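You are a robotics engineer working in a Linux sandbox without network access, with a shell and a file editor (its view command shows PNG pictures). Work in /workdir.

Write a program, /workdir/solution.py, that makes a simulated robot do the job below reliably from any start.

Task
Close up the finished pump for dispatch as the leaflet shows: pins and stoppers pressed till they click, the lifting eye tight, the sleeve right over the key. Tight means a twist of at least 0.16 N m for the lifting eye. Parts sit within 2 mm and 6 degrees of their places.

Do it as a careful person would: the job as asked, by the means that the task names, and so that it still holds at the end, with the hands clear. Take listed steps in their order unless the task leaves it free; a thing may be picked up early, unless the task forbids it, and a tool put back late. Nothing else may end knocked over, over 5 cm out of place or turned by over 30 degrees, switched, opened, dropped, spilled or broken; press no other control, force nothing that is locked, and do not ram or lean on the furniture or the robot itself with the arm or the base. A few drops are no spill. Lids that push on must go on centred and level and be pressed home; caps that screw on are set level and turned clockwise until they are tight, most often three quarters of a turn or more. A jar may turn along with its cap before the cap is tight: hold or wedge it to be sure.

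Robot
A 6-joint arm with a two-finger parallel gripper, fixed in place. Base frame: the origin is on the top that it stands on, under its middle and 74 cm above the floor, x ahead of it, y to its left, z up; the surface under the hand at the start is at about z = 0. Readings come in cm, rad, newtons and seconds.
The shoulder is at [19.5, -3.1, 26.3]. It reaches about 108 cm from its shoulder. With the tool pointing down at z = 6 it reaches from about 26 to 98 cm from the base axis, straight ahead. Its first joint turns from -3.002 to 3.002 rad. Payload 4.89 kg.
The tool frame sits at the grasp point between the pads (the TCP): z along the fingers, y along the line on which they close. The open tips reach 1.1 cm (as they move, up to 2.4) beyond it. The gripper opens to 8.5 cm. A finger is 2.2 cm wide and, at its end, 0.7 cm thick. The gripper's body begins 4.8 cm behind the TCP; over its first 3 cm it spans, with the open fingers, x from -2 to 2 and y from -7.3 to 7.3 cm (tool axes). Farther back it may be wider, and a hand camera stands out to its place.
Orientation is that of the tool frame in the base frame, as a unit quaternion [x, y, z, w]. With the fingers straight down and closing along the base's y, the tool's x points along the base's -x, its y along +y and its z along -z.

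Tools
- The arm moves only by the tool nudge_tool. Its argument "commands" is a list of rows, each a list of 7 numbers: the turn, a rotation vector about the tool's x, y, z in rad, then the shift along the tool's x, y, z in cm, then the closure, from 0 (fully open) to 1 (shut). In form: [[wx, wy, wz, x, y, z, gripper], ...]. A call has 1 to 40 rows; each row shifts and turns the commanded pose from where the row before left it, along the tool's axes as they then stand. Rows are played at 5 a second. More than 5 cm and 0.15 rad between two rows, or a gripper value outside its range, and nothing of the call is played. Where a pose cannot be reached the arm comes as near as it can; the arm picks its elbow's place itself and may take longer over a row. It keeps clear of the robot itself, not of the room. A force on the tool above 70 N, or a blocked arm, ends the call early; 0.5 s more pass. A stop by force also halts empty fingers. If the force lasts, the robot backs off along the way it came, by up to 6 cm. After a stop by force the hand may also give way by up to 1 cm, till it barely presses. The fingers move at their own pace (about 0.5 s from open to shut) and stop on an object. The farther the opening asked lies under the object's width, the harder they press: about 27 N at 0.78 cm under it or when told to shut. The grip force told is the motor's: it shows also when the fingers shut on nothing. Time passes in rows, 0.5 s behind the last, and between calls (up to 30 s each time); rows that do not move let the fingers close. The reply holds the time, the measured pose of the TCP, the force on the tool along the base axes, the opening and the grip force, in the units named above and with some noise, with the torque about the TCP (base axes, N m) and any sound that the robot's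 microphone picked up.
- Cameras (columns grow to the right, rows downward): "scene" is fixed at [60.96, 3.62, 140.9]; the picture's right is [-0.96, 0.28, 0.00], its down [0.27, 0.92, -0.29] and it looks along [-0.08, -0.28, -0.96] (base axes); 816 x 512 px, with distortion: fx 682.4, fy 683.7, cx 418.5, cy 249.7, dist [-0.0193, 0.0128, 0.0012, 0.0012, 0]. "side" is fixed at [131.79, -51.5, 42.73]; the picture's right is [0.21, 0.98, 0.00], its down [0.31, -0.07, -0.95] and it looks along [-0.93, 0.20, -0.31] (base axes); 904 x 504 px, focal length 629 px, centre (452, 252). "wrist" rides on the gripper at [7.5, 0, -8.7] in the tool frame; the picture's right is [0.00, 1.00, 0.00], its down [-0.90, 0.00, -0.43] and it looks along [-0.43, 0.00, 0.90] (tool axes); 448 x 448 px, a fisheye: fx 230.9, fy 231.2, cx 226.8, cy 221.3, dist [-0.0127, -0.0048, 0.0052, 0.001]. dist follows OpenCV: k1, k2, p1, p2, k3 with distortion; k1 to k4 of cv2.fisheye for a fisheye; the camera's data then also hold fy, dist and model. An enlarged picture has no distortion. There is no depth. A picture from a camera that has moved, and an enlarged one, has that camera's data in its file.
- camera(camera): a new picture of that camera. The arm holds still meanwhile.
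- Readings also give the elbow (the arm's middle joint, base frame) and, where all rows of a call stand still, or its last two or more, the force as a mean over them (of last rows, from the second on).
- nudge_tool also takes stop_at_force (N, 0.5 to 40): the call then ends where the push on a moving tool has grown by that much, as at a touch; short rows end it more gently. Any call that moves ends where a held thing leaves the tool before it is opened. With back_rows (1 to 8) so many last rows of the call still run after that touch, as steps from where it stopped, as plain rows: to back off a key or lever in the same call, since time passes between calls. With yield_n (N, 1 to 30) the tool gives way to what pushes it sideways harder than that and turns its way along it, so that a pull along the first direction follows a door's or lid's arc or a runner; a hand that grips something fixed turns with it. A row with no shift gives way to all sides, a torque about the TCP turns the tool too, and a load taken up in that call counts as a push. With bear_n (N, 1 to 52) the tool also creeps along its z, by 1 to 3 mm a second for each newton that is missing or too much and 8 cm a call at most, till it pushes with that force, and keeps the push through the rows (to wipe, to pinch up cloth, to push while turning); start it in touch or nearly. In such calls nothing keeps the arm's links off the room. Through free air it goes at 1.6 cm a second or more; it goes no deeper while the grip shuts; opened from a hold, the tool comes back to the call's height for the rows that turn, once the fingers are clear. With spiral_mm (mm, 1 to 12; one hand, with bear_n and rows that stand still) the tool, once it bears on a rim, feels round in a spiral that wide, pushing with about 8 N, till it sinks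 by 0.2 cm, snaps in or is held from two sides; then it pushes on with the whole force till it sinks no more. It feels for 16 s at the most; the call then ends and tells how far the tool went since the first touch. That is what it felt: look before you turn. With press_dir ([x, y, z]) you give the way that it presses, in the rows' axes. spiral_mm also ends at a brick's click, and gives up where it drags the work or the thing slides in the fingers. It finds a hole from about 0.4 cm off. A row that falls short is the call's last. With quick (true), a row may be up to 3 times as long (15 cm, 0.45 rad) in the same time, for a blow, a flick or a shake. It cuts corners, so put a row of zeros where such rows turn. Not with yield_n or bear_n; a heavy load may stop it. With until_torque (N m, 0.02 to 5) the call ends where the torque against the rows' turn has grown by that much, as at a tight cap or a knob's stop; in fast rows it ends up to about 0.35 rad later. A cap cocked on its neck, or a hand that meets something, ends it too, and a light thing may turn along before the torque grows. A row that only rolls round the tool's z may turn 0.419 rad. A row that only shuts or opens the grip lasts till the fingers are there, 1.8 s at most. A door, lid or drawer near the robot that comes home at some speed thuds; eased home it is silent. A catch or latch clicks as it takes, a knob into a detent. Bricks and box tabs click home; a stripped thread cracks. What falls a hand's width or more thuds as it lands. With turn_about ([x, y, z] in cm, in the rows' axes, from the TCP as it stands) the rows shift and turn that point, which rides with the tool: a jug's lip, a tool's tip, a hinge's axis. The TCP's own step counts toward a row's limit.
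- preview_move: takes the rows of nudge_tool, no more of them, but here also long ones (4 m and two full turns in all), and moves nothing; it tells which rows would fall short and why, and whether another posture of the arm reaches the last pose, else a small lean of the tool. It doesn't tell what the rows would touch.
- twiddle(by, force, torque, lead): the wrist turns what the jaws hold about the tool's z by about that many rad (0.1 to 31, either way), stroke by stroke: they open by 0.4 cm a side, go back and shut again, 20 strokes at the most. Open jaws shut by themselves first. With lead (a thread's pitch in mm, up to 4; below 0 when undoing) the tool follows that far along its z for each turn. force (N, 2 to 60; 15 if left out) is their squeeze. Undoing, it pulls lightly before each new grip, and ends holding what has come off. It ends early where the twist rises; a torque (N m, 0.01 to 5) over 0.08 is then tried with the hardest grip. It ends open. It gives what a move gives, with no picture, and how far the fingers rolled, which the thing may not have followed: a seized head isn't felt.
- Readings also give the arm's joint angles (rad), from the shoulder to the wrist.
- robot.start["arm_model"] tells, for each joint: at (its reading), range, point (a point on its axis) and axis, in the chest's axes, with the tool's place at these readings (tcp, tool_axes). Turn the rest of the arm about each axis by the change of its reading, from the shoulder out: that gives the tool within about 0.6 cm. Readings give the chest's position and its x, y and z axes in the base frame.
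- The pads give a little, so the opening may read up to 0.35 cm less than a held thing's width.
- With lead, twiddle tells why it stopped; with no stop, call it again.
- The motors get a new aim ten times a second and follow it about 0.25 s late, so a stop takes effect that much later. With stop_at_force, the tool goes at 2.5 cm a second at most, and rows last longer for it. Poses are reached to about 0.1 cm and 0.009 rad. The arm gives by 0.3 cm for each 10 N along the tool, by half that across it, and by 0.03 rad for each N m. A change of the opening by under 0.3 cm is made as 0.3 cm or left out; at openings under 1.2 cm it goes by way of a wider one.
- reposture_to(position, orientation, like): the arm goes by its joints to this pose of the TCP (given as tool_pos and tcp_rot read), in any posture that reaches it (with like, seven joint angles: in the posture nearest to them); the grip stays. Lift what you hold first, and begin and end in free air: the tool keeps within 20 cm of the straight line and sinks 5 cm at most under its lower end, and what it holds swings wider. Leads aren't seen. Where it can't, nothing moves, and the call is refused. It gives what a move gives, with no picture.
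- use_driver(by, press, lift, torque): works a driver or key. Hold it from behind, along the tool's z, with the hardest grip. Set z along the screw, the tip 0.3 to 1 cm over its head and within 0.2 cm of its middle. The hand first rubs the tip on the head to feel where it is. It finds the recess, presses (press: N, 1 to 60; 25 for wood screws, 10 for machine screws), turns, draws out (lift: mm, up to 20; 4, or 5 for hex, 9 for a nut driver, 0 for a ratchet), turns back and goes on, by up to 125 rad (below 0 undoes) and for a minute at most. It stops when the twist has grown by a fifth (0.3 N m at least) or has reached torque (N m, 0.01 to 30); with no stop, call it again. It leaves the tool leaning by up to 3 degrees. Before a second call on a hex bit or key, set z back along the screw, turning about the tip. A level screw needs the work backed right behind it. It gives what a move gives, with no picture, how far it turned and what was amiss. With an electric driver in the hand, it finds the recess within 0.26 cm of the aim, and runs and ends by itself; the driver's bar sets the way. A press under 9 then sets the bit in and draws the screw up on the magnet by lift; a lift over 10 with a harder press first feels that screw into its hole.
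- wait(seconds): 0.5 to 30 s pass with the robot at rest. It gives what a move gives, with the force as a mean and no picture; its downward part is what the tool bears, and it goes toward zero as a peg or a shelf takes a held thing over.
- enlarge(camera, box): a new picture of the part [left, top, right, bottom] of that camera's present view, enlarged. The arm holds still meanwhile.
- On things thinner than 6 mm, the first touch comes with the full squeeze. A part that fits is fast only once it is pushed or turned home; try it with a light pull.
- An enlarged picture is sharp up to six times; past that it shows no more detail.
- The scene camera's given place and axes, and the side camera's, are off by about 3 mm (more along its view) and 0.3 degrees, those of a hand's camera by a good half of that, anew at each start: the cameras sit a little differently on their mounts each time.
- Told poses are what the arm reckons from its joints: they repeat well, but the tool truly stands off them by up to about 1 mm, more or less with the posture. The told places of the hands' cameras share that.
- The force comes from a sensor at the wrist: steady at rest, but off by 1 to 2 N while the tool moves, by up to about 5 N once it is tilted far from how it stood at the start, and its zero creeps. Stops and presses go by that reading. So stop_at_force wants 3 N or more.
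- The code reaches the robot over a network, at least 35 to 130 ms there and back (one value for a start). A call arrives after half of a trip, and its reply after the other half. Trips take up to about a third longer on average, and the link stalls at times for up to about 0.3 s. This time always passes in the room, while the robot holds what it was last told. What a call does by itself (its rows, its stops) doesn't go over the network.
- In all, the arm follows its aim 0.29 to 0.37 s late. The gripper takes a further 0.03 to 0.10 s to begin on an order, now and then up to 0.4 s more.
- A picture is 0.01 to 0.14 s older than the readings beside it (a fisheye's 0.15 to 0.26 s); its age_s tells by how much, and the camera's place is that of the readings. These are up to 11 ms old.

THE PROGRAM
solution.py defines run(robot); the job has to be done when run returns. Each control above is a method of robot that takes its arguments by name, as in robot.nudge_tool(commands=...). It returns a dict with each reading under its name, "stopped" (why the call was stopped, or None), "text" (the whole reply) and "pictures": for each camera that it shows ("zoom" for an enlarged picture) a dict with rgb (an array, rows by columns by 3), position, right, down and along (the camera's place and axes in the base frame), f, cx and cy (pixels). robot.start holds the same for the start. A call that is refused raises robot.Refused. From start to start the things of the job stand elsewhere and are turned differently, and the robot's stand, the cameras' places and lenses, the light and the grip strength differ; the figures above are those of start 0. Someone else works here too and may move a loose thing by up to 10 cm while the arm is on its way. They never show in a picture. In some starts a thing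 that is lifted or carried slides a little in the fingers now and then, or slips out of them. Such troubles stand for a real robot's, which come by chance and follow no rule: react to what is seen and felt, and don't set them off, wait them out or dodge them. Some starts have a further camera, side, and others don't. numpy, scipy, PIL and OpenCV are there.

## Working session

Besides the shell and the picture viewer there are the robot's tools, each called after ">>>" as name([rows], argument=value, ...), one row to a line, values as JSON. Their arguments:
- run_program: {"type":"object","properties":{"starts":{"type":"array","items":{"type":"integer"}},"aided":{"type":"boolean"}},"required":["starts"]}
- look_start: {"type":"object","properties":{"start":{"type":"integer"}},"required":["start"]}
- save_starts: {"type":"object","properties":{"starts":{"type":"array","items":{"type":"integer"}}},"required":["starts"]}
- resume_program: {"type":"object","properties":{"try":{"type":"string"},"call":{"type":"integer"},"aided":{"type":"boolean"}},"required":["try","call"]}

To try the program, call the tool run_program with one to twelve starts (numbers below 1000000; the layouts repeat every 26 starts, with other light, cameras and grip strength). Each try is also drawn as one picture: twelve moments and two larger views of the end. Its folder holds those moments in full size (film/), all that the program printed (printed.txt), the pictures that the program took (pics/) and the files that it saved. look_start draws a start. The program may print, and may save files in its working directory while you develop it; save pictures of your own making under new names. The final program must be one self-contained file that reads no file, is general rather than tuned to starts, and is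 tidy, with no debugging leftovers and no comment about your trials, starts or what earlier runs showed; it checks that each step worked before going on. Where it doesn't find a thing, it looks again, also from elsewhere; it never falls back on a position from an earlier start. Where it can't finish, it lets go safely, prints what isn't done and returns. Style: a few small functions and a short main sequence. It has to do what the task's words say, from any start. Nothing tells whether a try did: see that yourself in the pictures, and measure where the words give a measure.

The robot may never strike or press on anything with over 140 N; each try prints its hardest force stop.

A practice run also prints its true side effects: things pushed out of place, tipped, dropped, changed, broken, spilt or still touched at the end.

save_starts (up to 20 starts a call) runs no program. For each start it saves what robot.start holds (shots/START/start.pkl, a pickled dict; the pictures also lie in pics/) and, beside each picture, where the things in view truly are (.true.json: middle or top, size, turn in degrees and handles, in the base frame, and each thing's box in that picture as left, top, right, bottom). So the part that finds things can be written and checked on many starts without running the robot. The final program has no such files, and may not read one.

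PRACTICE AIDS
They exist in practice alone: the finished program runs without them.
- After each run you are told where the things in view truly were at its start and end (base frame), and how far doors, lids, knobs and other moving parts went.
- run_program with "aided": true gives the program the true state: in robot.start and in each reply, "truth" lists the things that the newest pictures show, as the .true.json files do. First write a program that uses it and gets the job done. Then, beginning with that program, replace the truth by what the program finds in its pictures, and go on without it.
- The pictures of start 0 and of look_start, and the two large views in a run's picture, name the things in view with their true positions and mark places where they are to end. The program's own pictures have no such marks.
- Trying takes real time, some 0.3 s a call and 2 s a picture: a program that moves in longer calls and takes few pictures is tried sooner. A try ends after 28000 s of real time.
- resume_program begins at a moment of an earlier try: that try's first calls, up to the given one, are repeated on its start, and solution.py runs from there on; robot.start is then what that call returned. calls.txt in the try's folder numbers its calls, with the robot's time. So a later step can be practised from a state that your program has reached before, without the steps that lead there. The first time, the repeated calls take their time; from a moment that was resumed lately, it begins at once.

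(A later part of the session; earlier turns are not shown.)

```bash
cd /workdir && cat src/b_models.py src/c_vision.py
```

```text
# ---------------------------------------------------------------- the things of the job
# A part's frame lies in the face on which it is seated, with z pointing out of its seat.

TOP = 13.2                                            # the pump's upper faces
KEYWAY, SMALL_PORT, BOSS, LARGE_PORT, VENTS = -13.25, -4.85, 0.75, 7.15, 13.55    # along its x
LARGE_HOLES = [(x, y) for x in (-1.8, 1.8) for y in (-3.5, 3.5)]
SMALL_HOLES = [(0, -2.9), (0, 2.9)]
PIN_HOLES = ([(LARGE_PORT + x, y) for x, y in LARGE_HOLES]
             + [(SMALL_PORT + x, y) for x, y in SMALL_HOLES])
STOPPER_HOLES = [(VENTS, -2.1), (VENTS, 2.1)]
RACK_HOLES = [(x, y) for x in (-5.7, -1.9, 1.9) for y in (-2, 2)]
AXLE = pose(6.2 * Z, PI / 2 * Y)                      # z runs along the shaft
EYE_RING = pose(2.2 * Z, PI / 2 * Y)
BOARD = pose(-9.65 * Y, math.radians(62) * X)         # the leaflet's leaning face


def pump_shape():
    large, small, boss, vents = (pose(x * X) for x in (LARGE_PORT, SMALL_PORT, BOSS, VENTS))
    discs = [(2, -10.92), (3.98, -9.85), (5.78, -9.37), (5.78, -8.35)]
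    return Shape(
        0.35,
        drawn=[rod(1.5, -15.82, -10.9, at=AXLE, bevel=0.1)],
        plain=[rod(1.95, -10.9, -9.9, at=AXLE), rod(3.9, -9.9, -9.3, at=AXLE),
               rod(5.75, -9.35, -8.3, at=AXLE), rod(5.3, -8.3, 15.8, at=AXLE),
               Block(2.95, 4.74, 0.8, 7, TOP, large, bore=2.5), rod(1.52, 9, TOP, at=boss),
               Block(2.35, 4.04, 0.8, 7, TOP, small, bore=1.8),
               Block(1.35, 3.55, 0.8, 9, TOP - 0.1, vents),
               *(Block(1.5, 5.9, 0, 0, 2, pose(x * X)) for x in (-6.5, 11))],
        lines=[apply(large, loop(2.95, 4.74, 0.8, TOP)), apply(small, loop(2.35, 4.04, 0.8, TOP)),
               apply(vents, loop(1.35, 3.55, 0.8, TOP - 0.1)), loop(2.05, 0.55, 0, 7.6) + KEYWAY * X,
               circle(2.5, TOP, LARGE_PORT), circle(1.78, TOP - 0.5, LARGE_PORT),
               circle(1.8, TOP, SMALL_PORT), circle(1.08, TOP - 0.5, SMALL_PORT),
               circle(1.52, TOP, BOSS), circle(0.49, TOP, BOSS),
               *(circle(0.44, TOP, *hole) for hole in PIN_HOLES),
               *(circle(0.68, TOP - 0.1, *hole) for hole in STOPPER_HOLES),
               *(apply(AXLE, circle(*disc)) for disc in discs)])


def leaflet_shape():
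    rows = [[(-20, v, 0), (20, v, 0)] for v in (1, 14.2, 27.3)]
    columns = [[(u, 1, 0), (u, 27.3, 0)] for u in range(-20, 21, 8)]
    return Shape(0.45, plain=[Block(21, 15, 0, -1, 0, BOARD @ pose(15 * Y)),
                              Block(21, 3, 0, 0, 18, pose(7 * Y))],
                 lines=[apply(BOARD, np.array(line)) for line in rows + columns])


def seal_shape(radius, **more):
    return Shape(0.1, [rod(radius, 0.05, 0.42, bore=radius - 0.55, **more)])


def cover_shape(half_x, half_y, spigot, holes):
    return Shape(0.15, [Block(half_x, half_y, 0.8, 0, 0.5, bevel=0.07), rod(1, 0.35, 2.1, bevel=0.15)],
                 [rod(spigot, -0.8, 0)],
                 [circle(spigot - 0.1, -0.8), *(circle(0.43, z, *hole) for hole in holes for z in (0, 0.43))],
                 [(np.outer([-0.7, 0], Z), spigot)])


def plug_shape(head, high, shank, long, cut):
    """A head on a shank, each given by its radius and length, and cut back at its free end."""
    return Shape(0.08, [rod(head, 0, high - cut)],
                 [rod(head - cut, 0, high), rod(shank, cut - long, 0), rod(shank - cut, -long, 0)],
                 [circle(head - cut, high), circle(shank - cut, -long)],
                 [(np.outer([cut - long, 0], Z), shank)])


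def eye_shape():
    """Its ring looks the same whichever way the shank points, and so is only dotted."""
    dots = apply(EYE_RING @ spins(18), np.array([(1.45, -0.05, 0), (1.45, 0.05, 0)]))
    return Shape(0.1, [rod(0.46, -1.25, 0), rod(1.2, 0, 0.3)],
                 [rod(1.8, -0.3, 0.3, at=EYE_RING, bore=1.15), rod(0.98, 0.3, 0.5), rod(0.75, 0.3, 0.7)],
                 [circle(0.75, 0.7)], [(dot, 0.43) for dot in dots])


def sleeve_shape():
    blocks, corners = [], spins(16)[np.arange(1, 18, 2) % 16, :3, 0] / math.cos(PI / 8)
    lines = [circle(2.2, 0), *([2.5 * corner + 0.1 * Z, 2.5 * corner + 6.2 * Z] for corner in corners[:8])]
    for flat, cut in ((2.5, 0.1), (2.4, 0)):          # the body, and its ends within their bevels
        blocks += [Block(flat, flat * math.tan(PI / 8), 0, cut, 6.3 - cut, at) for at in spins(8)[:4]]
        lines += [flat * corners + z * Z for z in (cut, 6.3 - cut)]
    return Shape(0.15, plain=blocks, lines=lines)


MOUTH = Shape(0.15, plain=[rod(2.2, 0, 0.1)], lines=[circle(2.2, 0)])       # the sleeve's open end
SHAPES = {
    'pump': pump_shape(),
    'leaflet': leaflet_shape(),
    'rest': Shape(0.2, [Block(8.5, 3, 0.2, 0, 0.35), Block(0.75, 2.7, 0, 0, 1.35, pose(-5.2 * X)),
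                        Block(0.7, 2, 0, 0, 1.35, pose(1.2 * X)),
                        Block(1.4, 0.45, 0, 0, 1.35, pose(6.2 * X))]),
    'rack': Shape(0.2, [Block(7.7, 3.8, 0.2, 0, 2.1)],
                  lines=[circle(0.44, 2.1, *hole) for hole in [*RACK_HOLES, (5.7, 0)]]),
    'large seal': seal_shape(2.4),
    'small seal': seal_shape(1.7),
    'large cover': cover_shape(2.8, 4.6, 1.7, LARGE_HOLES),
    'small cover': cover_shape(2.2, 3.9, 1.0, SMALL_HOLES),
    'pin': plug_shape(0.7, 1.2, 0.375, 1.6, 0.14),
    'stopper': plug_shape(0.98, 1.4, 0.64, 0.8, 0.1),
    'eye': eye_shape(),
    'key': Shape(0.1, [Block(2, 0.5, 0.2, 0, 0.9, bevel=0.05)]),
    'sleeve': sleeve_shape(),
}


# ---------------------------------------------------------------- fitting outlines to pictures

def blurred(numbers, blur):
    real, imag = (cv2.GaussianBlur(np.float32(p), (0, 0), blur) for p in (numbers.real, numbers.imag))
    return real + 1j * imag


class Picture:
    """An undistorted picture and its camera's pose (x to the right, y down, z ahead)."""

    def __init__(self, shot, camera_pose, screens=()):
        self.pose, self.focal, self.middle = camera_pose, shot['f'], np.array([shot['cx'], shot['cy']])
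        self.rgb = shot['rgb'].astype(np.float32)
        self.smooth, self.size = cv2.GaussianBlur(self.rgb, (0, 0), 0.8), np.array(self.rgb.shape[1::-1])
        self.screens = list(screens)                  # parts of the robot that hide things
        self.fields = {}

    @property
    def eye(self):
        return self.pose[:3, 3]

    def project(self, points):
        local = (points - self.eye) @ self.pose[:3, :3]
        return self.middle + self.focal * local[..., :2] / local[..., 2:].clip(1e-3)

    def shows(self, points, border=3):
        pixels = self.project(points)
        return ((pixels > border) & (pixels < self.size - border)).all(-1)

    def place_of(self, pixels, height):
        """The points at this height that these pixels show."""
        rays = np.c_[(pixels - self.middle) / self.focal, np.ones(len(pixels))] @ self.pose[:3, :3].T
        return self.eye + rays * (height - self.eye[2]) / rays[:, 2:].clip(None, -1e-3)

    def pixels_per_cm(self, place):
        return self.focal / max((place - self.eye) @ self.pose[:3, 2], 1)

    def scale(self, height=1):
        """Pixels to the cm for what the picture's middle shows at this height."""
        return self.pixels_per_cm(self.place_of(self.size[None] / 2, height)[0])

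    def blueness(self, points):
        column, row = self.project(points).clip(0, self.size - 1).astype(int).T
        red, _, blue = np.log(self.smooth[row, column] + 10).T
        return np.median(blue - red)

    def hidden(self, points, things):
        """Which points lie behind the things or behind the robot's own parts."""
        steps = np.r_[0.1 * 1.45 ** np.arange(8), np.arange(2, 24, 0.7)]
        rays = points[:, None] + unit(self.eye - points)[:, None] * steps[:, None]
        return distances([*things, *self.screens], rays, 0).min(1) < -0.02

    def edge_field(self, blur):
        """For each pixel the edge's direction as a doubled angle, near length 1 where it is clear."""
        blur = 0.8 * 1.2 ** max(0, round(math.log(blur / 0.8, 1.2)))
        if blur not in self.fields:
            smooth = cv2.GaussianBlur(np.log(self.rgb + 20), (0, 0), blur)
            slope = cv2.Sobel(smooth, -1, 1, 0) + 1j * cv2.Sobel(smooth, -1, 0, 1)
            doubled = blurred((slope ** 2).sum(2), 0.6 * blur) * (blur / 8) ** 2
            faint = max(0.012 ** 2, 4 * np.median(abs(doubled[::4, ::4])))
            self.fields[blur] = np.pad((doubled / (abs(doubled) + faint))[1:-1, 1:-1], 1)
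        return self.fields[blur]


def outline(things, picture, screens=(), most=1000):
    """The visible bits of the things' outlines, each as two points close together."""
    bits = []
    for thing in things:
        marks = thing.shape.marks[::1 + len(thing.shape.marks) // most]
        points, along = apply(thing.pose, marks[:, :3]), marks[:, 3:6] @ thing.pose[:3, :3].T
        points += marks[:, 6:] * unit(np.cross(along, picture.eye - points))
        bits.append(np.stack([points - 0.01 * along, points + 0.01 * along], 1))
    bits = np.concatenate(bits)
    return bits[~picture.hidden(bits.mean(1), [*things, *screens])]


def shown(bits, picture):
    return bits[picture.shows(bits[:, 0])]


def normals_of(pixel_pairs):
    """Each bit's normal in the picture, and how much it counts, foreshortened as it is."""
    along = pixel_pairs[:, 1] - pixel_pairs[:, 0]
    lengths = norm(along, axis=1)
    return unit(along[:, ::-1] * (-1, 1)), lengths / lengths.max(initial=1e-9)


def agreement(bits, picture, edges, offsets=np.zeros((1, 3))):
    """How well the outline, moved by each offset, follows the edges, taking its weakest direction."""
    normals, weights = normals_of(picture.project(bits))
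    pixels = picture.project(bits[:, 0] + offsets[:, None]).clip(0, picture.size - 1).astype(int)
    follows = (edges[pixels[..., 1], pixels[..., 0]] * (normals @ (1, -1j)) ** 2).real
    shares = weights[:, None] * (0.05 + (normals @ spins(12)[:6, :2, 0].T) ** 2)
    return (follows @ shares / (shares.sum(0) + 1)).min(1)


def placed(thing, picture, offsets, blur, screens=()):
    """The thing, moved by the offset with which it follows the picture's edges best: (match, thing)."""
    edges = picture.edge_field(blur * picture.pixels_per_cm(thing.centre))
    scores = agreement(outline([thing], picture, screens, 200), picture, edges, offsets)
    return scores.max(), thing.at(pose(offsets[scores.argmax()]) @ thing.pose)


def surest(sightings):
    return max(sightings, key=lambda sighting: sighting[0])


def distinct(sightings):
    """The things of these (match, thing), the surest first, leaving out repeats."""
    things = []
    for _, thing in sorted(sightings, key=lambda sighting: -sighting[0]):
        if all(norm(thing.centre - other.centre) > thing.shape.radius for other in things if other.name == thing.name):
            things.append(thing)
    return things


def search(guesses, picture, offsets, blur, screens=()):
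    """Of these alike things, each moved by any of the offsets, the one that fits best."""
    return surest(placed(guess, picture, offsets, blur, screens) for guess in guesses)[1]


def nearest_edges(picture, pixel_pairs, reach):
    """For each bit of outline the clearest edge within reach pixels: place, normal and weight."""
    middles, (normals, weights) = pixel_pairs.mean(1), normals_of(pixel_pairs)
    steps = np.arange(-reach - 1, reach + 1.01, 0.5)
    path = (middles[:, None] + steps[:, None] * normals[:, None] - 0.5).astype(np.float32)
    colours = cv2.remap(picture.smooth, path, None, cv2.INTER_LINEAR, borderMode=cv2.BORDER_REPLICATE)
    slope = norm(colours[:, 2:] - colours[:, :-2], axis=2)
    left, here, right, steps = slope[:, :-2], slope[:, 1:-1], slope[:, 2:], steps[2:-2]
    peaks = (here >= left) * (here >= right) * here
    best = np.arange(len(peaks)), (peaks * np.exp(-0.7 * (steps / reach) ** 2)).argmax(1)
    between = (left - right)[best] / (2 * (left - 2 * here + right)[best] - 1e-6)
    offsets = steps[best[1]] + 0.5 * between.clip(-1, 1)
    return middles + offsets[:, None] * normals, normals, weights * ((peaks[best] - 2) / 8).clip(0, 1)


def align(things, pictures, pivot, slack, reach, screens=()):
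    """The motion that fits the things, as one body, to the pictures, from up to reach away.

    slack holds the likely errors: shift and turn in the pivot's axes.
    """
    basis = np.diag(slack)[np.array(slack) > 0]
    views = [(p, shown(outline(things, p, screens), p)) for p in pictures]
    views = [(p, bits) for p, bits in views if len(bits) > 5]

    def motion(amounts):
        return pivot @ pose(*np.split(amounts @ basis, 2)) @ inv(pivot)

    def drawn(amounts):
        return [picture.project(apply(motion(amounts), bits)) for picture, bits in views]

    amounts = np.zeros(len(basis))
    first = reach * pictures[0].pixels_per_cm(pivot[:3, 3])
    for pixels in np.geomspace(max(first, 2), 2, 6) if views else ():
        found = [nearest_edges(p, pairs, pixels) for (p, _), pairs in zip(views, drawn(amounts))]
        places, normals, weights = map(np.concatenate, zip(*found))
        weights *= min(1, 12 * len(views) / (weights.sum() + 1e-9))        # their errors go together
        trials = amounts + np.vstack([0 * amounts, 0.01 * np.eye(len(basis))])
        misses = np.array([((np.concatenate(drawn(t)).mean(1) - places) * normals).sum(1) for t in trials])
        slopes, change = (misses[1:] - misses[0]) / 0.01, 0 * amounts
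        for sharpness in range(2, 10):
            left = (misses[0] + change @ slopes) / max(0.7, pixels / sharpness)
            weighted = slopes * weights / (1 + left ** 2) ** 2
            change = -np.linalg.solve(weighted @ slopes.T + np.eye(len(basis)),
                                      weighted @ misses[0] + amounts)
        amounts = amounts + change
    return motion(amounts)


def match(thing, picture, screens=()):
    """How surely the picture shows the thing just where it is taken to be: 0 to 1."""
    blur = 0.4 * thing.shape.grain * picture.pixels_per_cm(thing.centre)
    bits, unscreened = (shown(outline([thing], picture, hiding), picture) for hiding in (screens, ()))
    seen = min(1, 1.6 * len(bits) / (len(unscreened) + 1))
    return seen * agreement(bits, picture, picture.edge_field(blur))[0]


def refined(thing, picture, pivot, slack, reach, screens=()):
    """The thing, aligned with the picture: (match, thing)."""
    thing = thing.at(align([thing], [picture], pivot, slack, reach, screens) @ thing.pose)
    return match(thing, picture, screens), thing


def agreed(thing, pictures, slack, reach, screens):
    """The thing, aligned with all the pictures at once: (mean match, thing)."""
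    thing = thing.at(align([thing], pictures, pose(thing.centre), slack, reach, screens) @ thing.pose)
    return np.mean([match(thing, picture, screens) for picture in pictures]), thing


def best_of(guesses, picture, reach, screens=()):
    """The best of these guesses, slid and turned on its support to fit the picture: (match, thing)."""
    fits, grain = [], guesses[0].shape.grain
    for blur in (grain, 0.4 * grain):
        thing = search(guesses, picture, grid(reach, 2 * blur), blur, screens)
        slack = [3 * grain, 3 * grain, 0.01, 0, 0, 0.15]
        fits.append(refined(thing, picture, pose(thing.centre), slack, 3 * blur, screens))
        guesses, reach = [fits[0][1]], 4 * grain
        if fits[0][0] < 0.15:
            break
    return surest(fits)


# ---------------------------------------------------------------- where to try an outline

def tinted(hue, spread):
    """A cue for this hue (0 is red, blue a quarter turn on), against the bench's grey."""
    def cue(picture, scale):
        logs = np.log(cv2.blur(picture.rgb, (3, 3)) + 10)
        red, green, blue = np.moveaxis(logs - np.percentile(logs[::4, ::4], 70, axis=(0, 1)), 2, 0)
        tint = red - green + 1j * (blue - green)
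        return (abs(tint) > 0.3) & (abs(np.angle(tint * np.exp(-1j * hue))) < spread)
    return cue


def speck(sign, contrast, level):
    """A cue for what is narrow, and lighter (sign 1) or darker (-1) than the bench round it."""
    def cue(picture, scale):
        logs = np.log(cv2.GaussianBlur(sign * (sign * picture.rgb).min(2), (0, 0), 0.1 * scale) + 10)
        logs = sign * (logs - np.percentile(logs[::4, ::4], 60))
        disc = cv2.getStructuringElement(cv2.MORPH_ELLIPSE, (int(1.2 * scale) * 2 + 1,) * 2)
        return (cv2.morphologyEx(logs, cv2.MORPH_TOPHAT, disc) > contrast) & (logs > level)
    return cue


RED, ORANGE, YELLOW, BLUE = tinted(0, 0.35), tinted(-0.72, 0.3), tinted(-1.4, 0.35), tinted(2, 0.5)
PALE, DARK = speck(1, 0.08, -0.2), speck(-1, 0.25, 0.2)


def shiny(picture, scale):
    return PALE(picture, scale) | DARK(picture, scale)


def blue_areas(picture):
    return cv2.morphologyEx(np.uint8(BLUE(picture, 1)), cv2.MORPH_CLOSE, np.ones((7, 7)))


def blue_islet(picture, scale):
    """A cue for small blue areas that lie wholly in the picture, as no part of a bin does."""
    _, labels, boxes, _ = cv2.connectedComponentsWithStats(blue_areas(picture))
    within = ((boxes[:, :2] > 0) & (boxes[:, :2] + boxes[:, 2:4] < picture.size)).all(1)
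    return (within & (boxes[:, 4] < 300 * scale ** 2))[labels]


def detailed(picture, scale):
    """A cue for where edges of several directions lie close together."""
    edges = picture.edge_field(1)
    return 2 * (cv2.GaussianBlur(abs(edges), (0, 0), 4) - abs(blurred(edges, 4)))


def spots(picture, shape, cue, height):
    """Places where the cue suggests a thing of this shape's size, the likeliest first."""
    scale = picture.scale(height)
    shrink = max(1, shape.radius * scale / 10)
    signs = cv2.resize(np.float32(cue(picture, scale)), None, fx=1 / shrink, fy=1 / shrink,
                       interpolation=cv2.INTER_AREA)
    signs, pixels = cv2.GaussianBlur(signs, (0, 0), 4), []
    while signs.max() > 0.2:
        pixels.append(cv2.minMaxLoc(signs)[3])
        cv2.circle(signs, pixels[-1], 9, 0, -1)
    return picture.place_of((np.reshape(pixels, (-1, 2)) + 0.5) * shrink, height)
```

```bash
cd /workdir && cat t34.py; cat t33.py; cat dev.py; cat x/log.py; cat nt.sh; cat ed.py; ls
```

```text
from dev import *
rows=[]
for d in sorted(glob.glob('/workdir/runs/0*_start*')):
    r,s=int(d.split('/')[-1][:3]),int(d.split('start')[-1])
    if r<22: continue
    try: L,N=getlog(r,s)
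    except Exception: continue
    for i,(n,kw,rep) in enumerate(L):
        if n!='nudge_tool' or 'joint angles' not in rep: continue
        q=np.array(rep['joint angles'])[[0,1,3,4,5,6]]; bad="robot's body" in rep['text']
        if q[2]>2.45 or bad:
            h=hand_balls(rep['gripper_width']); g=gaps(q[None],h,[STAND]); rows.append((bad,r,s,i,q,g[2].min(),g[2].argmin(),g[2].shape[1],g[0].min()))
seen=set()
for bad,r,s,i,q,a,k,n,t in sorted(rows,key=lambda x:(-x[0],x[5]))[:75]:
    key=tuple(q.round(1))
    if key in seen: continue
    seen.add(key); print(bad,r,s,i,q.round(2),'arm %.1f (%d/%d) stand %.1f'%(a,k,n,t))
print(max(x[4][2] for x in rows if not x[0]))
from vw import *
L,N=getlog(29,41); N=unplain(N)
st=[k['state'] for i,a,k in N if 'state' in k and a[1]==9][0]; b=Bench(**st['bench'])
part=[t for t in b.loose if t.name=='pin'][0]; things=b.things(but=part)
t=time.time(); R=ranked_grasps(part,KINDS['pin'].holds,things); print(time.time()-t)
for c,h,g in R[:8]: print(round(c,1),h.width,h.aside,(part.pose@g)[:3,2].round(2),(part.pose@g)[:3,0].round(2))
t=time.time(); p,plan=choose(b,SEATS[9],[]); print(time.time()-t,plan.cost,plan.hold.aside,plan.hold.width,plan.seated)
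"""offline helpers: loads the program's modules into one namespace"""
import glob,pickle,json,sys,time
_src=''.join(open(f).read() for f in sorted(glob.glob('/workdir/src/[a-w]_*.py')))
open('/tmp/prog.py','w').write(_src)
exec(compile(_src,'/tmp/prog.py','exec'))
from tools import load,truth,sheet
np.set_printoptions(precision=3,suppress=True,linewidth=170)
def campose(s): return frame(s['right'],s['along'],s['position'])
def undist(s):
    s=dict(s)
    if 'dist' in s:
        K=np.array([[s['f'],0,s['cx']-.5],[0,s['fy'],s['cy']-.5],[0,0,1]]); K2=K.copy(); K2[1,1]=s['f']
        s['rgb']=cv2.undistort(s['rgb'],K,np.array(s['dist']),None,K2)
    return s
def pic(s,mount=np.eye(4)): return Picture(undist(s),campose(s)@mount)
def draw(p,things,screens=(),k=1,box=None):
    im=cv2.resize(p.rgb.astype(np.uint8),None,fx=k,fy=k,interpolation=cv2.INTER_CUBIC)
    for t in things:
        for m in p.project(outline([t],p,[s for s in screens if s is not t]).mean(1)):
            if np.all(np.abs(m)<5000): cv2.circle(im,tuple(int(v) for v in np.round((m*k-0.5)*16)),12,(0,255,0),-1,cv2.LINE_AA,4)
    if box is not None:
        c=(p.project(things[0].centre)*k).astype(int); im=cv2.getRectSubPix(im,(box,box),(float(c[0]),float(c[1])))
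    return im
def label(im,t):
    im=np.ascontiguousarray(im); cv2.putText(im,str(t),(4,14),0,0.45,(255,0,255),1); return im
def thing(n,T): return Thing(n,SHAPES[n],T)
def xyyaw(T): return np.r_[T[:3,3],math.degrees(math.atan2(T[1,0],T[0,0]))]
def oldlog(r): return pickle.load(open(glob.glob(f'/workdir/runs/{int(r):03d}_*/log.pkl')[0],'rb'))
def getlog(r,s):
    d=f'/workdir/runs/{int(r):03d}_start{s}'; L,N=pickle.load(open(d+'/log.pkl','rb'))
    files=iter(sorted(glob.glob(d+'/pics/*_zoom.png'),key=lambda f:int(f.split('/')[-1].split('_')[0])))
    for i,e in enumerate(L):
        for k,p in e[2]['pictures'].items(): p['path']=next(files,None) if k=='zoom' else f'{d}/pics/000_{k}.png'
    return L,N
def shot_of(entry,key='zoom'):
    s=dict(entry[2]['pictures'][key]); s['rgb']=cv2.imdecode(s.pop('png'),1) if 'png' in s else cv2.imread(s['path'])[...,::-1].copy(); return s
def tpose(r): return pose(r['tool_pos'],Rotation.from_quat(r['tcp_rot']).as_rotvec())
def unplain(x):
    if isinstance(x, (list, tuple)) and len(x) >= 3 and isinstance(x[0], str) and x[0] == 'thing':
        shape = Shape(1, plain=[Block(x[3][0], x[3][1], 1, 0, 14)]) if x[1] == 'bin' else seal_shape(x[3][0], at=x[3][2] if np.ndim(x[3][2]) else np.diag([1, x[3][2], 1, 1])) if 'seal' in x[1] and len(x) > 3 else SHAPES.get(x[1])
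        return Thing(x[1], shape, x[2])
    if isinstance(x, (list, tuple)): return [unplain(y) for y in x]
    if isinstance(x, dict): return {k: unplain(v) for k, v in x.items()}
    return x
def note(*a,**k): pass


import pickle, time, traceback, base64
class Logged:
    def __init__(s, robot):
        s._r, s.start, s.Refused = robot, dict(robot.start), robot.Refused
        s.log = [('start', {}, s.pack(robot.start))] * (1 + (RESUME['call'] if 'RESUME' in globals() else 0))
    def pack(s, reply):
        out = {k: v for k, v in reply.items() if k != 'pictures'}; out['pictures'] = {}
        for k, p in (reply.get('pictures') or {}).items():
            out['pictures'][k] = {**{a: b for a, b in p.items() if a != 'rgb'}}
        return out
    def __getattr__(s, name):
        def call(**kw):
            reply = getattr(s._r, name)(**kw); s.log.append((name, kw, s.pack(reply))); return reply
        return call
NOTES, LINES = [], []
def note(*a, **k):
    NOTES.append((len(ROBOT.log) - 1, a, plain(k)))
    LINES.append(' '.join([f'[{len(ROBOT.log) - 1}]', *[str(np.round(x, 2) if isinstance(x, (float, np.ndarray)) else x) for x in a]]))
_print = print
def print(*a): _print(f'[{len(ROBOT.log) - 1}]', *a); note('PRINT', *map(str, a))
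def plain(x):
    if isinstance(x, Thing):
        b = x.shape.blocks[0]
        return ('thing', x.name, x.pose.copy(), (b.half_x, b.half_y, b.at.copy()))
    if isinstance(x, (list, tuple)): return [plain(y) for y in x]
    if isinstance(x, dict): return {k: plain(v) for k, v in x.items()}
    return x.copy() if isinstance(x, np.ndarray) else x
def unplain(x):
    if isinstance(x, (list, tuple)) and len(x) >= 3 and isinstance(x[0], str) and x[0] == 'thing':
        shape = Shape(1, plain=[Block(x[3][0], x[3][1], 1, 0, 14)]) if x[1] == 'bin' else seal_shape(x[3][0], at=x[3][2] if np.ndim(x[3][2]) else np.diag([1, x[3][2], 1, 1])) if 'seal' in x[1] and len(x) > 3 else SHAPES.get(x[1])
        return Thing(x[1], shape, x[2])
    if isinstance(x, (list, tuple)): return [unplain(y) for y in x]
    if isinstance(x, dict): return {k: unplain(v) for k, v in x.items()}
    return x
_fill, _take_stock, _run, ALL_SEATS = fill, take_stock, run, list(SEATS)
def fill(arm, bench, seat):
    lenses = {k: {**{a: b for a, b in p.items() if a != 'rgb'}, 'shape': p['rgb'].shape} for k, p in ROBOT.start['pictures'].items()}
    note('STATE', ALL_SEATS.index(seat), seat.name, round(time.process_time()), state=dict(arm={k: v for k, v in vars(arm).items() if k not in ('robot', 'hold')}, bench=vars(bench), lenses=lenses))
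    if 'RESUME' in globals() and ALL_SEATS.index(seat) > RESUME['last']: raise KeyboardInterrupt
    return _fill(arm, bench, seat)
_scan, _hunt, SURVEYS = scan, hunt, []
def scan(arm, bench, side):
    n = len(ROBOT.log); _scan(arm, bench, side)
    if len(ROBOT.log) > n: note('SCAN', len(ROBOT.log) - n, 'lacks', bench.lacking(), round(time.process_time()))
def hunt(arm, bench, near):
    n = len(ROBOT.log); _hunt(arm, bench, near); SURVEYS.append(len(ROBOT.log) - n)
    note('SURVEY', SURVEYS[-1], 'lacks', bench.lacking(), round(time.process_time()))
    if sum(SURVEYS) > 500: print('too many surveys'); raise KeyboardInterrupt
def take_stock(arm):
    if 'RESUME' not in globals(): return _take_stock(arm)
    state = unplain(RESUME['state']); vars(arm).update(state['arm']); bench = Bench(**state['bench'])
    if 'experiment' in globals(): experiment(arm, bench); raise KeyboardInterrupt
    return bench
def run(robot):
    global ROBOT
    np.set_printoptions(precision=3, suppress=True, linewidth=200)
    ROBOT = Logged(robot); t0 = time.process_time()
    if 'RESUME' in globals():
        ROBOT.start = dict(tool_pos=[0, 0, 0], tcp_rot=[0, 0, 0, 1], ft_force=[0] * 3, torque=[0] * 3, gripper_width=0, gripper_force=0, pictures={k: {**p, 'rgb': np.zeros(p['shape'])} for k, p in RESUME['state']['lenses'].items()})
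        del SEATS[:RESUME['seat']]
    if 'ONLY' in globals(): SEATS[:] = [ALL_SEATS[i] for i in ONLY]
    try:
        _run(ROBOT)
    except KeyboardInterrupt: pass
    except Exception:
        print(traceback.format_exc()[-900:])
    finally:
        pickle.dump((ROBOT.log, NOTES), open('log.pkl', 'wb')); open('notes.txt', 'w').write('\n'.join(LINES) + '\n'); _print('calls', len(ROBOT.log), 'cpu', round(time.process_time() - t0))
#!/bin/bash
# nt.sh RUN START FROM TO : notes between two calls
awk -v a=$3 -v b=$4 '{n=substr($1,2)+0} /^\[/{on=(n>=a&&n<=b)} on' /workdir/runs/$(printf %03d $1)_start$2/notes.txt | grep -v confirm | uniq | cut -c1-${5:-170}
def sub(f,a,b,n=1):
    f='/workdir/src/'+f.removesuffix('.py')+'.py' if '/' not in f else f
    s=open(f).read(); assert s.count(a)>=1,(f,a); open(f,'w').write(s.replace(a,b) if n==0 else s.replace(a,b,n))
def between(f,a,b,new):
    f='/workdir/src/'+f.removesuffix('.py')+'.py' if '/' not in f else f
    s=open(f).read(); i=s.index(a); j=s.index(b,i+1) if b else len(s); open(f,'w').write(s[:i]+new+s[j:])
__pycache__
b_.py
build.sh
cal12.pkl
cal6.pkl
cl.py
cv.py
dev.py
dims.py
e1.py
e2.py
e3.py
ed.py
ef.py
eye.pkl
fix.pkl
lay.pkl
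lay.py
leaf12.pkl
lg.py
lgv.py
mk.py
nt.sh
old
pics
q.py
runs
sh.py
shots
solution.py
sq.py
src
start0
t1.py
t10.py
t11.py
t12.py
t13.py
t14.py
t15.py
t16.py
t17.py
t18.py
t19.py
t2.py
t20.py
t21.py
t22.py
t23.py
t24.py
t25.py
t26.py
t27.py
t28.py
t29.py
t3.py
t30.py
t31.py
t32.py
t33.py
t34.py
t4.py
t5.py
t6.py
t7.py
t8.py
t9.py
tools.py
v
vw.py
x
zs.py
```

```bash
cd /workdir && cp -r src /tmp/src_c9 && export OPENBLAS_NUM_THREADS=1 && python t34.py | head -70; grep -c . runs/030_start6[23]/printed.txt; cat runs/030_start63/printed.txt | head -30; cat runs/030_start62/printed.txt | head -30
```

```text
True 30 63 400 [-1.43 -0.    2.79  3.11  1.98  0.86] arm 0.8 (44/49) stand 2.2
True 30 63 310 [-1.44  0.03  2.79  3.16  1.98  0.85] arm 0.8 (43/49) stand 2.2
True 30 63 166 [-1.52  0.35  2.78  3.49  1.95  0.79] arm 1.2 (43/49) stand 2.2
True 27 31 901 [-0.66 -0.1   2.64  1.88  1.98 -0.46] arm 1.5 (34/49) stand 2.1
True 29 43 117 [-0.48  0.29  2.64  2.13  2.11 -0.47] arm 2.6 (11/49) stand 0.2
True 27 31 226 [-0.61 -0.07  2.62  1.88  1.98 -0.59] arm 2.8 (34/49) stand 2.2
True 29 46 521 [ 0.25  0.2   2.53  1.96  1.75 -0.17] arm 5.3 (34/49) stand 0.7
True 29 46 525 [ 0.32  0.21  2.51  1.94  1.77 -0.19] arm 5.8 (34/49) stand 0.5
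True 29 40 946 [-1.4   0.25  2.32  1.92  1.84  0.33] arm 6.0 (39/49) stand 0.1
True 29 40 947 [-1.45  0.11  2.41  2.    1.8   1.29] arm 6.1 (39/49) stand 0.3
False 25 33 237 [-1.01  0.09  2.79  2.89  1.57 -0.54] arm 0.5 (46/49) stand 2.2
False 23 0 219 [-1.43  0.36  2.77  3.24  1.33  1.99] arm 1.5 (44/49) stand 2.2
False 30 64 224 [-1.56  0.48  2.76  2.52  0.75  0.69] arm 1.7 (42/49) stand 2.2
False 30 50 485 [ 1.07  0.3   2.76  3.06  1.57 -1.84] arm 1.7 (43/49) stand 2.2
False 30 64 222 [-1.56  0.7   2.74  2.7   0.75  0.68] arm 1.8 (42/49) stand 0.2
False 23 0 220 [-1.42  0.48  2.76  3.35  1.33  2.  ] arm 1.9 (42/49) stand 2.2
False 30 50 483 [ 1.07  0.19  2.76  2.94  1.57 -1.83] arm 1.9 (46/49) stand 2.2
False 23 0 222 [-1.42  0.26  2.76  3.13  1.33  2.  ] arm 1.9 (43/49) stand 2.2
False 30 50 484 [ 1.07  0.2   2.76  2.95  1.57 -1.84] arm 1.9 (43/49) stand 2.2
False 24 0 261 [-1.46  0.02  2.76  2.88  1.33  1.96] arm 2.0 (46/49) stand 2.2
False 30 64 220 [-1.59  0.62  2.74  2.6   0.77  0.64] arm 2.0 (42/49) stand 0.8
False 24 0 267 [-1.42  0.26  2.75  3.1   1.33  1.98] arm 2.3 (44/49) stand 2.2
False 30 66 575 [-1.12  0.08  2.68  2.13  1.37  0.27] arm 2.4 (34/49) stand 2.2
False 30 50 487 [ 1.07  0.09  2.74  2.83  1.57 -1.84] arm 2.4 (46/49) stand 2.2
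False 25 27 367 [-0.9  -0.1   2.6   1.98  1.52  0.08] arm 2.4 (34/49) stand 2.2
False 24 12 218 [-1.68  0.37  2.74  2.29  0.82  0.56] arm 2.7 (43/49) stand 2.2
False 24 0 570 [-0.94  0.22  2.62  2.06  1.63 -0.06] arm 2.7 (34/49) stand 2.2
False 25 32 417 [-0.28  0.25  2.74  2.99  1.57  0.56] arm 2.8 (43/49) stand 2.2
2.793
runs/030_start62/printed.txt:6
runs/030_start63/printed.txt:18
[166] pin: the arm was stopped: out of reach
[184] pin: the arm was stopped: out of reach
[202] pin: the arm was stopped: out of reach
[220] pin: the arm was stopped: out of reach
[238] pin: the arm was stopped: out of reach
[256] pin: the arm was stopped: out of reach
[274] pin: the arm was stopped: out of reach
[292] pin: the arm was stopped: out of reach
[310] pin: the arm was stopped: out of reach
[328] pin: the arm was stopped: out of reach
[346] pin: the arm was stopped: out of reach
[364] pin: the arm was stopped: out of reach
[382] pin: the arm was stopped: out of reach
[400] pin: the arm was stopped: out of reach
[418] pin: the arm was stopped: out of reach
[436] pin: the arm was stopped: out of reach
[437] Not fitted: pin, pin, pin, pin, stopper, stopper, eye, key, sleeve
calls 438 cpu 186
[233] pin: the fingers missed the pin
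[269] pin: the pin does not lie well in the fingers
[437] pin: the pin is not where it was
[785] pin: there is none to be found
[786] Not fitted: pin, stopper, stopper, eye, key, sleeve
calls 787 cpu 1256
```

View /workdir/start0/pics/000_scene.png

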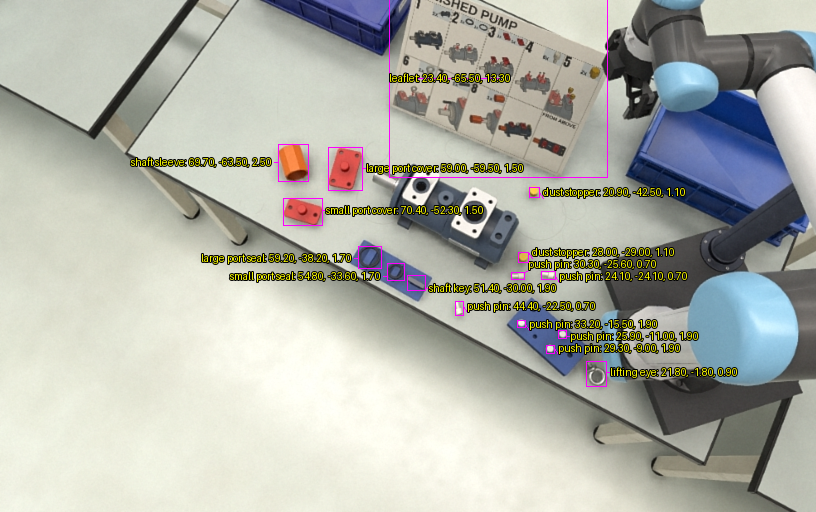

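```bash
cd /workdir && ./nt.sh 30 62 195 470 200 | head -80; ls runs/030_start62 runs/030_start62/film
```

```text
[198] examine small cover 0.87 0.88 [0.87 0.62 0.45] [ 0.01 -0.04  0.03] [-0.01 -0.   -0.01]
[198] examine small cover 0.87 0.87 [0.87 0.62 0.45] [ 0.01 -0.04  0.03] [-0.01 -0.   -0.01]
[198] STATE 4 pin 457
[198] PLAN pin 0.26 True [85.38 -7.48  1.9 ] width 1.4 tilts [0. 0.]
[201] hover pin 0.95 [0.02 0.02 0.  ]  0.95 0.96
[205] gripped 1.36 22.8 1.4 [-0.04 -0.03 -0.05] True
[208] hand pin 0.46 [-0.02  0.07  0.  ] [0. 0. 0.] slid 0.48 [-0.2   0.07  0.25] [ 0.   -0.02 -0.  ] 23.2
[208] pump [ 0.01  0.06 -0.01]
[211] in [-0.02 -0.01  0.47] 0 [-0.1  0.9  1.5] True False 22.8
[212] in [-0.02 -0.01  0.45] 0 [-0.49  1.68  9.57] False False 23.6
[219] press -0.01 [0.4 0.5 1.8] True True 0.0
[224] examine pin 0.89 0.88 [0.89 0.53 0.53 0.26] [-0.01 -0.01 -0.01] [-0.  0.  0.]
[224] examine pin 0.89 0.9 [0.89 0.53 0.53 0.26] [-0.01 -0.01 -0.01] [-0.  0.  0.]
[224] STATE 5 pin 462
[224] PLAN pin 2.97 True [ 72.82 -17.49   0.7 ] width 1.4 tilts [30. 60.]
[227] hover pin 0.49 [ 0.08 -0.03  0.  ]  0.48 1.0
[231] gripped 0.6 0.1 1.4 [ 0.04 -0.03 -0.06] True
[233] PRINT pin: the fingers missed the pin
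[237] examine pin 0.1 0.18 [ 0.1  -0.02 -0.04 -0.11] [-0.21  0.25 -0.02] [-0.   -0.01 -0.01]
[237] examine pin 0.1 0.01 [ 0.1  -0.02 -0.04 -0.11] [-0.21  0.25 -0.02] [-0.   -0.01 -0.01]
[253] rank 45
[253] free 0.39 [ 88.79 -15.31   2.17] plain [0.64 0.18]
[253] locate eye 0.64 [ 89.21 -16.12   0.98] [-0.02  0.98 -0.21]
[255] leads pin [ 74.17 -14.05   0.  ] 28 [(np.float64(0.64), np.float64(68.0), np.float64(-12.0), np.float64(1.0))]
[259] rank 32
[259] free 0.63 [ 68.17 -12.24   0.68] plain [0.6 0.6]
[259] locate pin 0.6 [ 68.2  -12.25   0.71] [-0.45 -0.89  0.  ]
[259] SURVEY 0 lacks [] 498
[259] PLAN pin 2.79 True [ 68.2  -12.25   0.71] width 1.4 tilts [38. 52.]
[262] hover pin 0.6 [-0.09 -0.05 -0.  ]  0.6 0.73
[266] gripped 1.36 22.7 1.4 [-0.06 -0.02  0.06] True
[269] hand pin 0.22 [-0.18  0.05 -0.01] [-0.    0.01  0.  ] SLID 0.27 [-0.88  0.05 -0.65] [-0.   -0.02  0.  ] 23.3
[269] PRINT pin: the pin does not lie well in the fingers
[276] leads pin [ 73.03 -15.48   0.7 ] 27 [(np.float64(0.67), np.float64(73.0), np.float64(-15.0), np.float64(1.0))]
[280] rank 22
[280] free 0.66 [ 73.32 -15.33   0.69] plain [0.63 0.63]
[280] locate pin 0.63 [ 73.34 -15.31   0.7 ] [ 0.04 -1.    0.  ]
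[284] examine pin 0.08 0.15 [ 0.08 -0.03 -0.1  -0.13] [-0.24  0.18 -0.2 ] [-0.    0.02 -0.  ]
[284] examine pin 0.08 0.01 [ 0.08 -0.03 -0.1  -0.13] [-0.24  0.18 -0.2 ] [-0.    0.02 -0.  ]
[301] rank 35
[301] free 0.04 [ 66.47 -14.64   1.31] plain [-0.01  0.01]
[301] locate pin 0.01 [ 65.35 -15.47   0.7 ] [-0.78  0.63  0.  ]
[305] rank 39
[305] free 0.53 [ 89.21 -16.13   0.94] plain [0.09 0.53]
[305] locate eye 0.53 [ 89.22 -16.12   0.95] [-0.03  0.98 -0.21]
[307] leads pin [62.32  4.52 13.6 ] 91 [(np.float64(0.22), np.float64(68.0), np.float64(15.0), np.float64(6.0))]
[311] rank 17
[311] free 0.48 [68.22 15.39  6.73] plain [0. 0.]
[311] locate pin 0.38 [68.22 15.39  6.73] [-0.04 -0.84  0.54]
[315] rank 2
[315] free 0.86 [60.38 -2.98 13.61] plain [0.01 0.  ]
[315] locate pin 0.76 [60.38 -2.98 13.61] [-0.06 -0.01  1.  ]
[319] rank 37
[319] free 0.23 [67.16 14.98  6.88] plain [0. 0.]
[319] locate pin 0.13 [67.16 14.98  6.88] [-0.44  0.67 -0.59]
[349] SCAN 30 lacks ['pin'] 647
[381] SCAN 32 lacks ['pin'] 721
[385] rank 21
[385] free 0.59 [ 73.65 -17.81   0.73] plain [0.53 0.54]
[385] locate pin 0.54 [ 73.67 -17.8    0.69] [-0.96  0.27  0.  ]
[385] SURVEY 66 lacks [] 728
[385] PLAN pin 3.0 True [81.69  1.31  0.7 ] width 1.4 tilts [15. 75.]
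[388] hover pin 0.67 [-0.01  0.02  0.  ]  0.67 1.0
[392] gripped 1.4 28.5 1.4 [-0.01 -0.07  0.05] True
[395] hand pin 0.76 [-0.18  0.02 -0.01] [0. 0. 0.] slid 0.65 [ 0.11  0.02 -0.49] [ 0.   -0.03 -0.01] 28.8
[395] pump [ 0.01  0.04 -0.01]
[398] in [0.02 0.03 0.48] 0.55 [-1.6 -3.3  8.3] False False 28.4
[405] press 0.01 [0.2 1.9 2.3] True True 0.0
[410] examine pin 0.86 0.9 [0.86 0.52 0.4  0.32] [-0.    0.   -0.02] [0.   0.01 0.  ]
[410] examine pin 0.86 0.83 [0.86 0.52 0.4  0.32] [-0.    0.   -0.02] [0.   0.01 0.  ]
[410] STATE 6 pin 731
[410] PLAN pin 2.12 True [ 73.32 -15.32   0.7 ] width 1.4 tilts [15. 75.]
[413] hover pin 0.52 [-0.03  0.02 -0.  ]  0.53 0.89
[417] HEARD heard: thud
[417] gripped 1.36 23.6 1.4 [-0.04  0.01  0.01] True
[420] hand pin 0.8 [-0.12 -0.02  0.  ] [0.   0.   0.01] slid 0.8 [-0.1  -0.02 -0.04] [0.   0.01 0.01] 23.5
[420] pump [ 0.05 -0.    0.  ]
[423] in [-0.05  0.01  0.55] 0.62 [-2.8  4.2  4.9] False False 23.7
[429] press -0.02 [0.8 1.4 2. ] True True 0.0
[434] examine pin 0.79 0.7 [0.79 0.42 0.32 0.2 ] [-0.01  0.   -0.01] [-0.  0. -0.]
runs/030_start62:
calls.txt
film
film.png
log.pkl
notes.txt
pics
printed.txt
solution.py

runs/030_start62/film:
00_0s.png
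01_47s.png
02_131s.png
03_222s.png
04_342s.png
05_575s.png
06_789s.png
07_1230s.png
08_1440s.png
09_1693s.png
10_2099s.png
11_2383s.png
```

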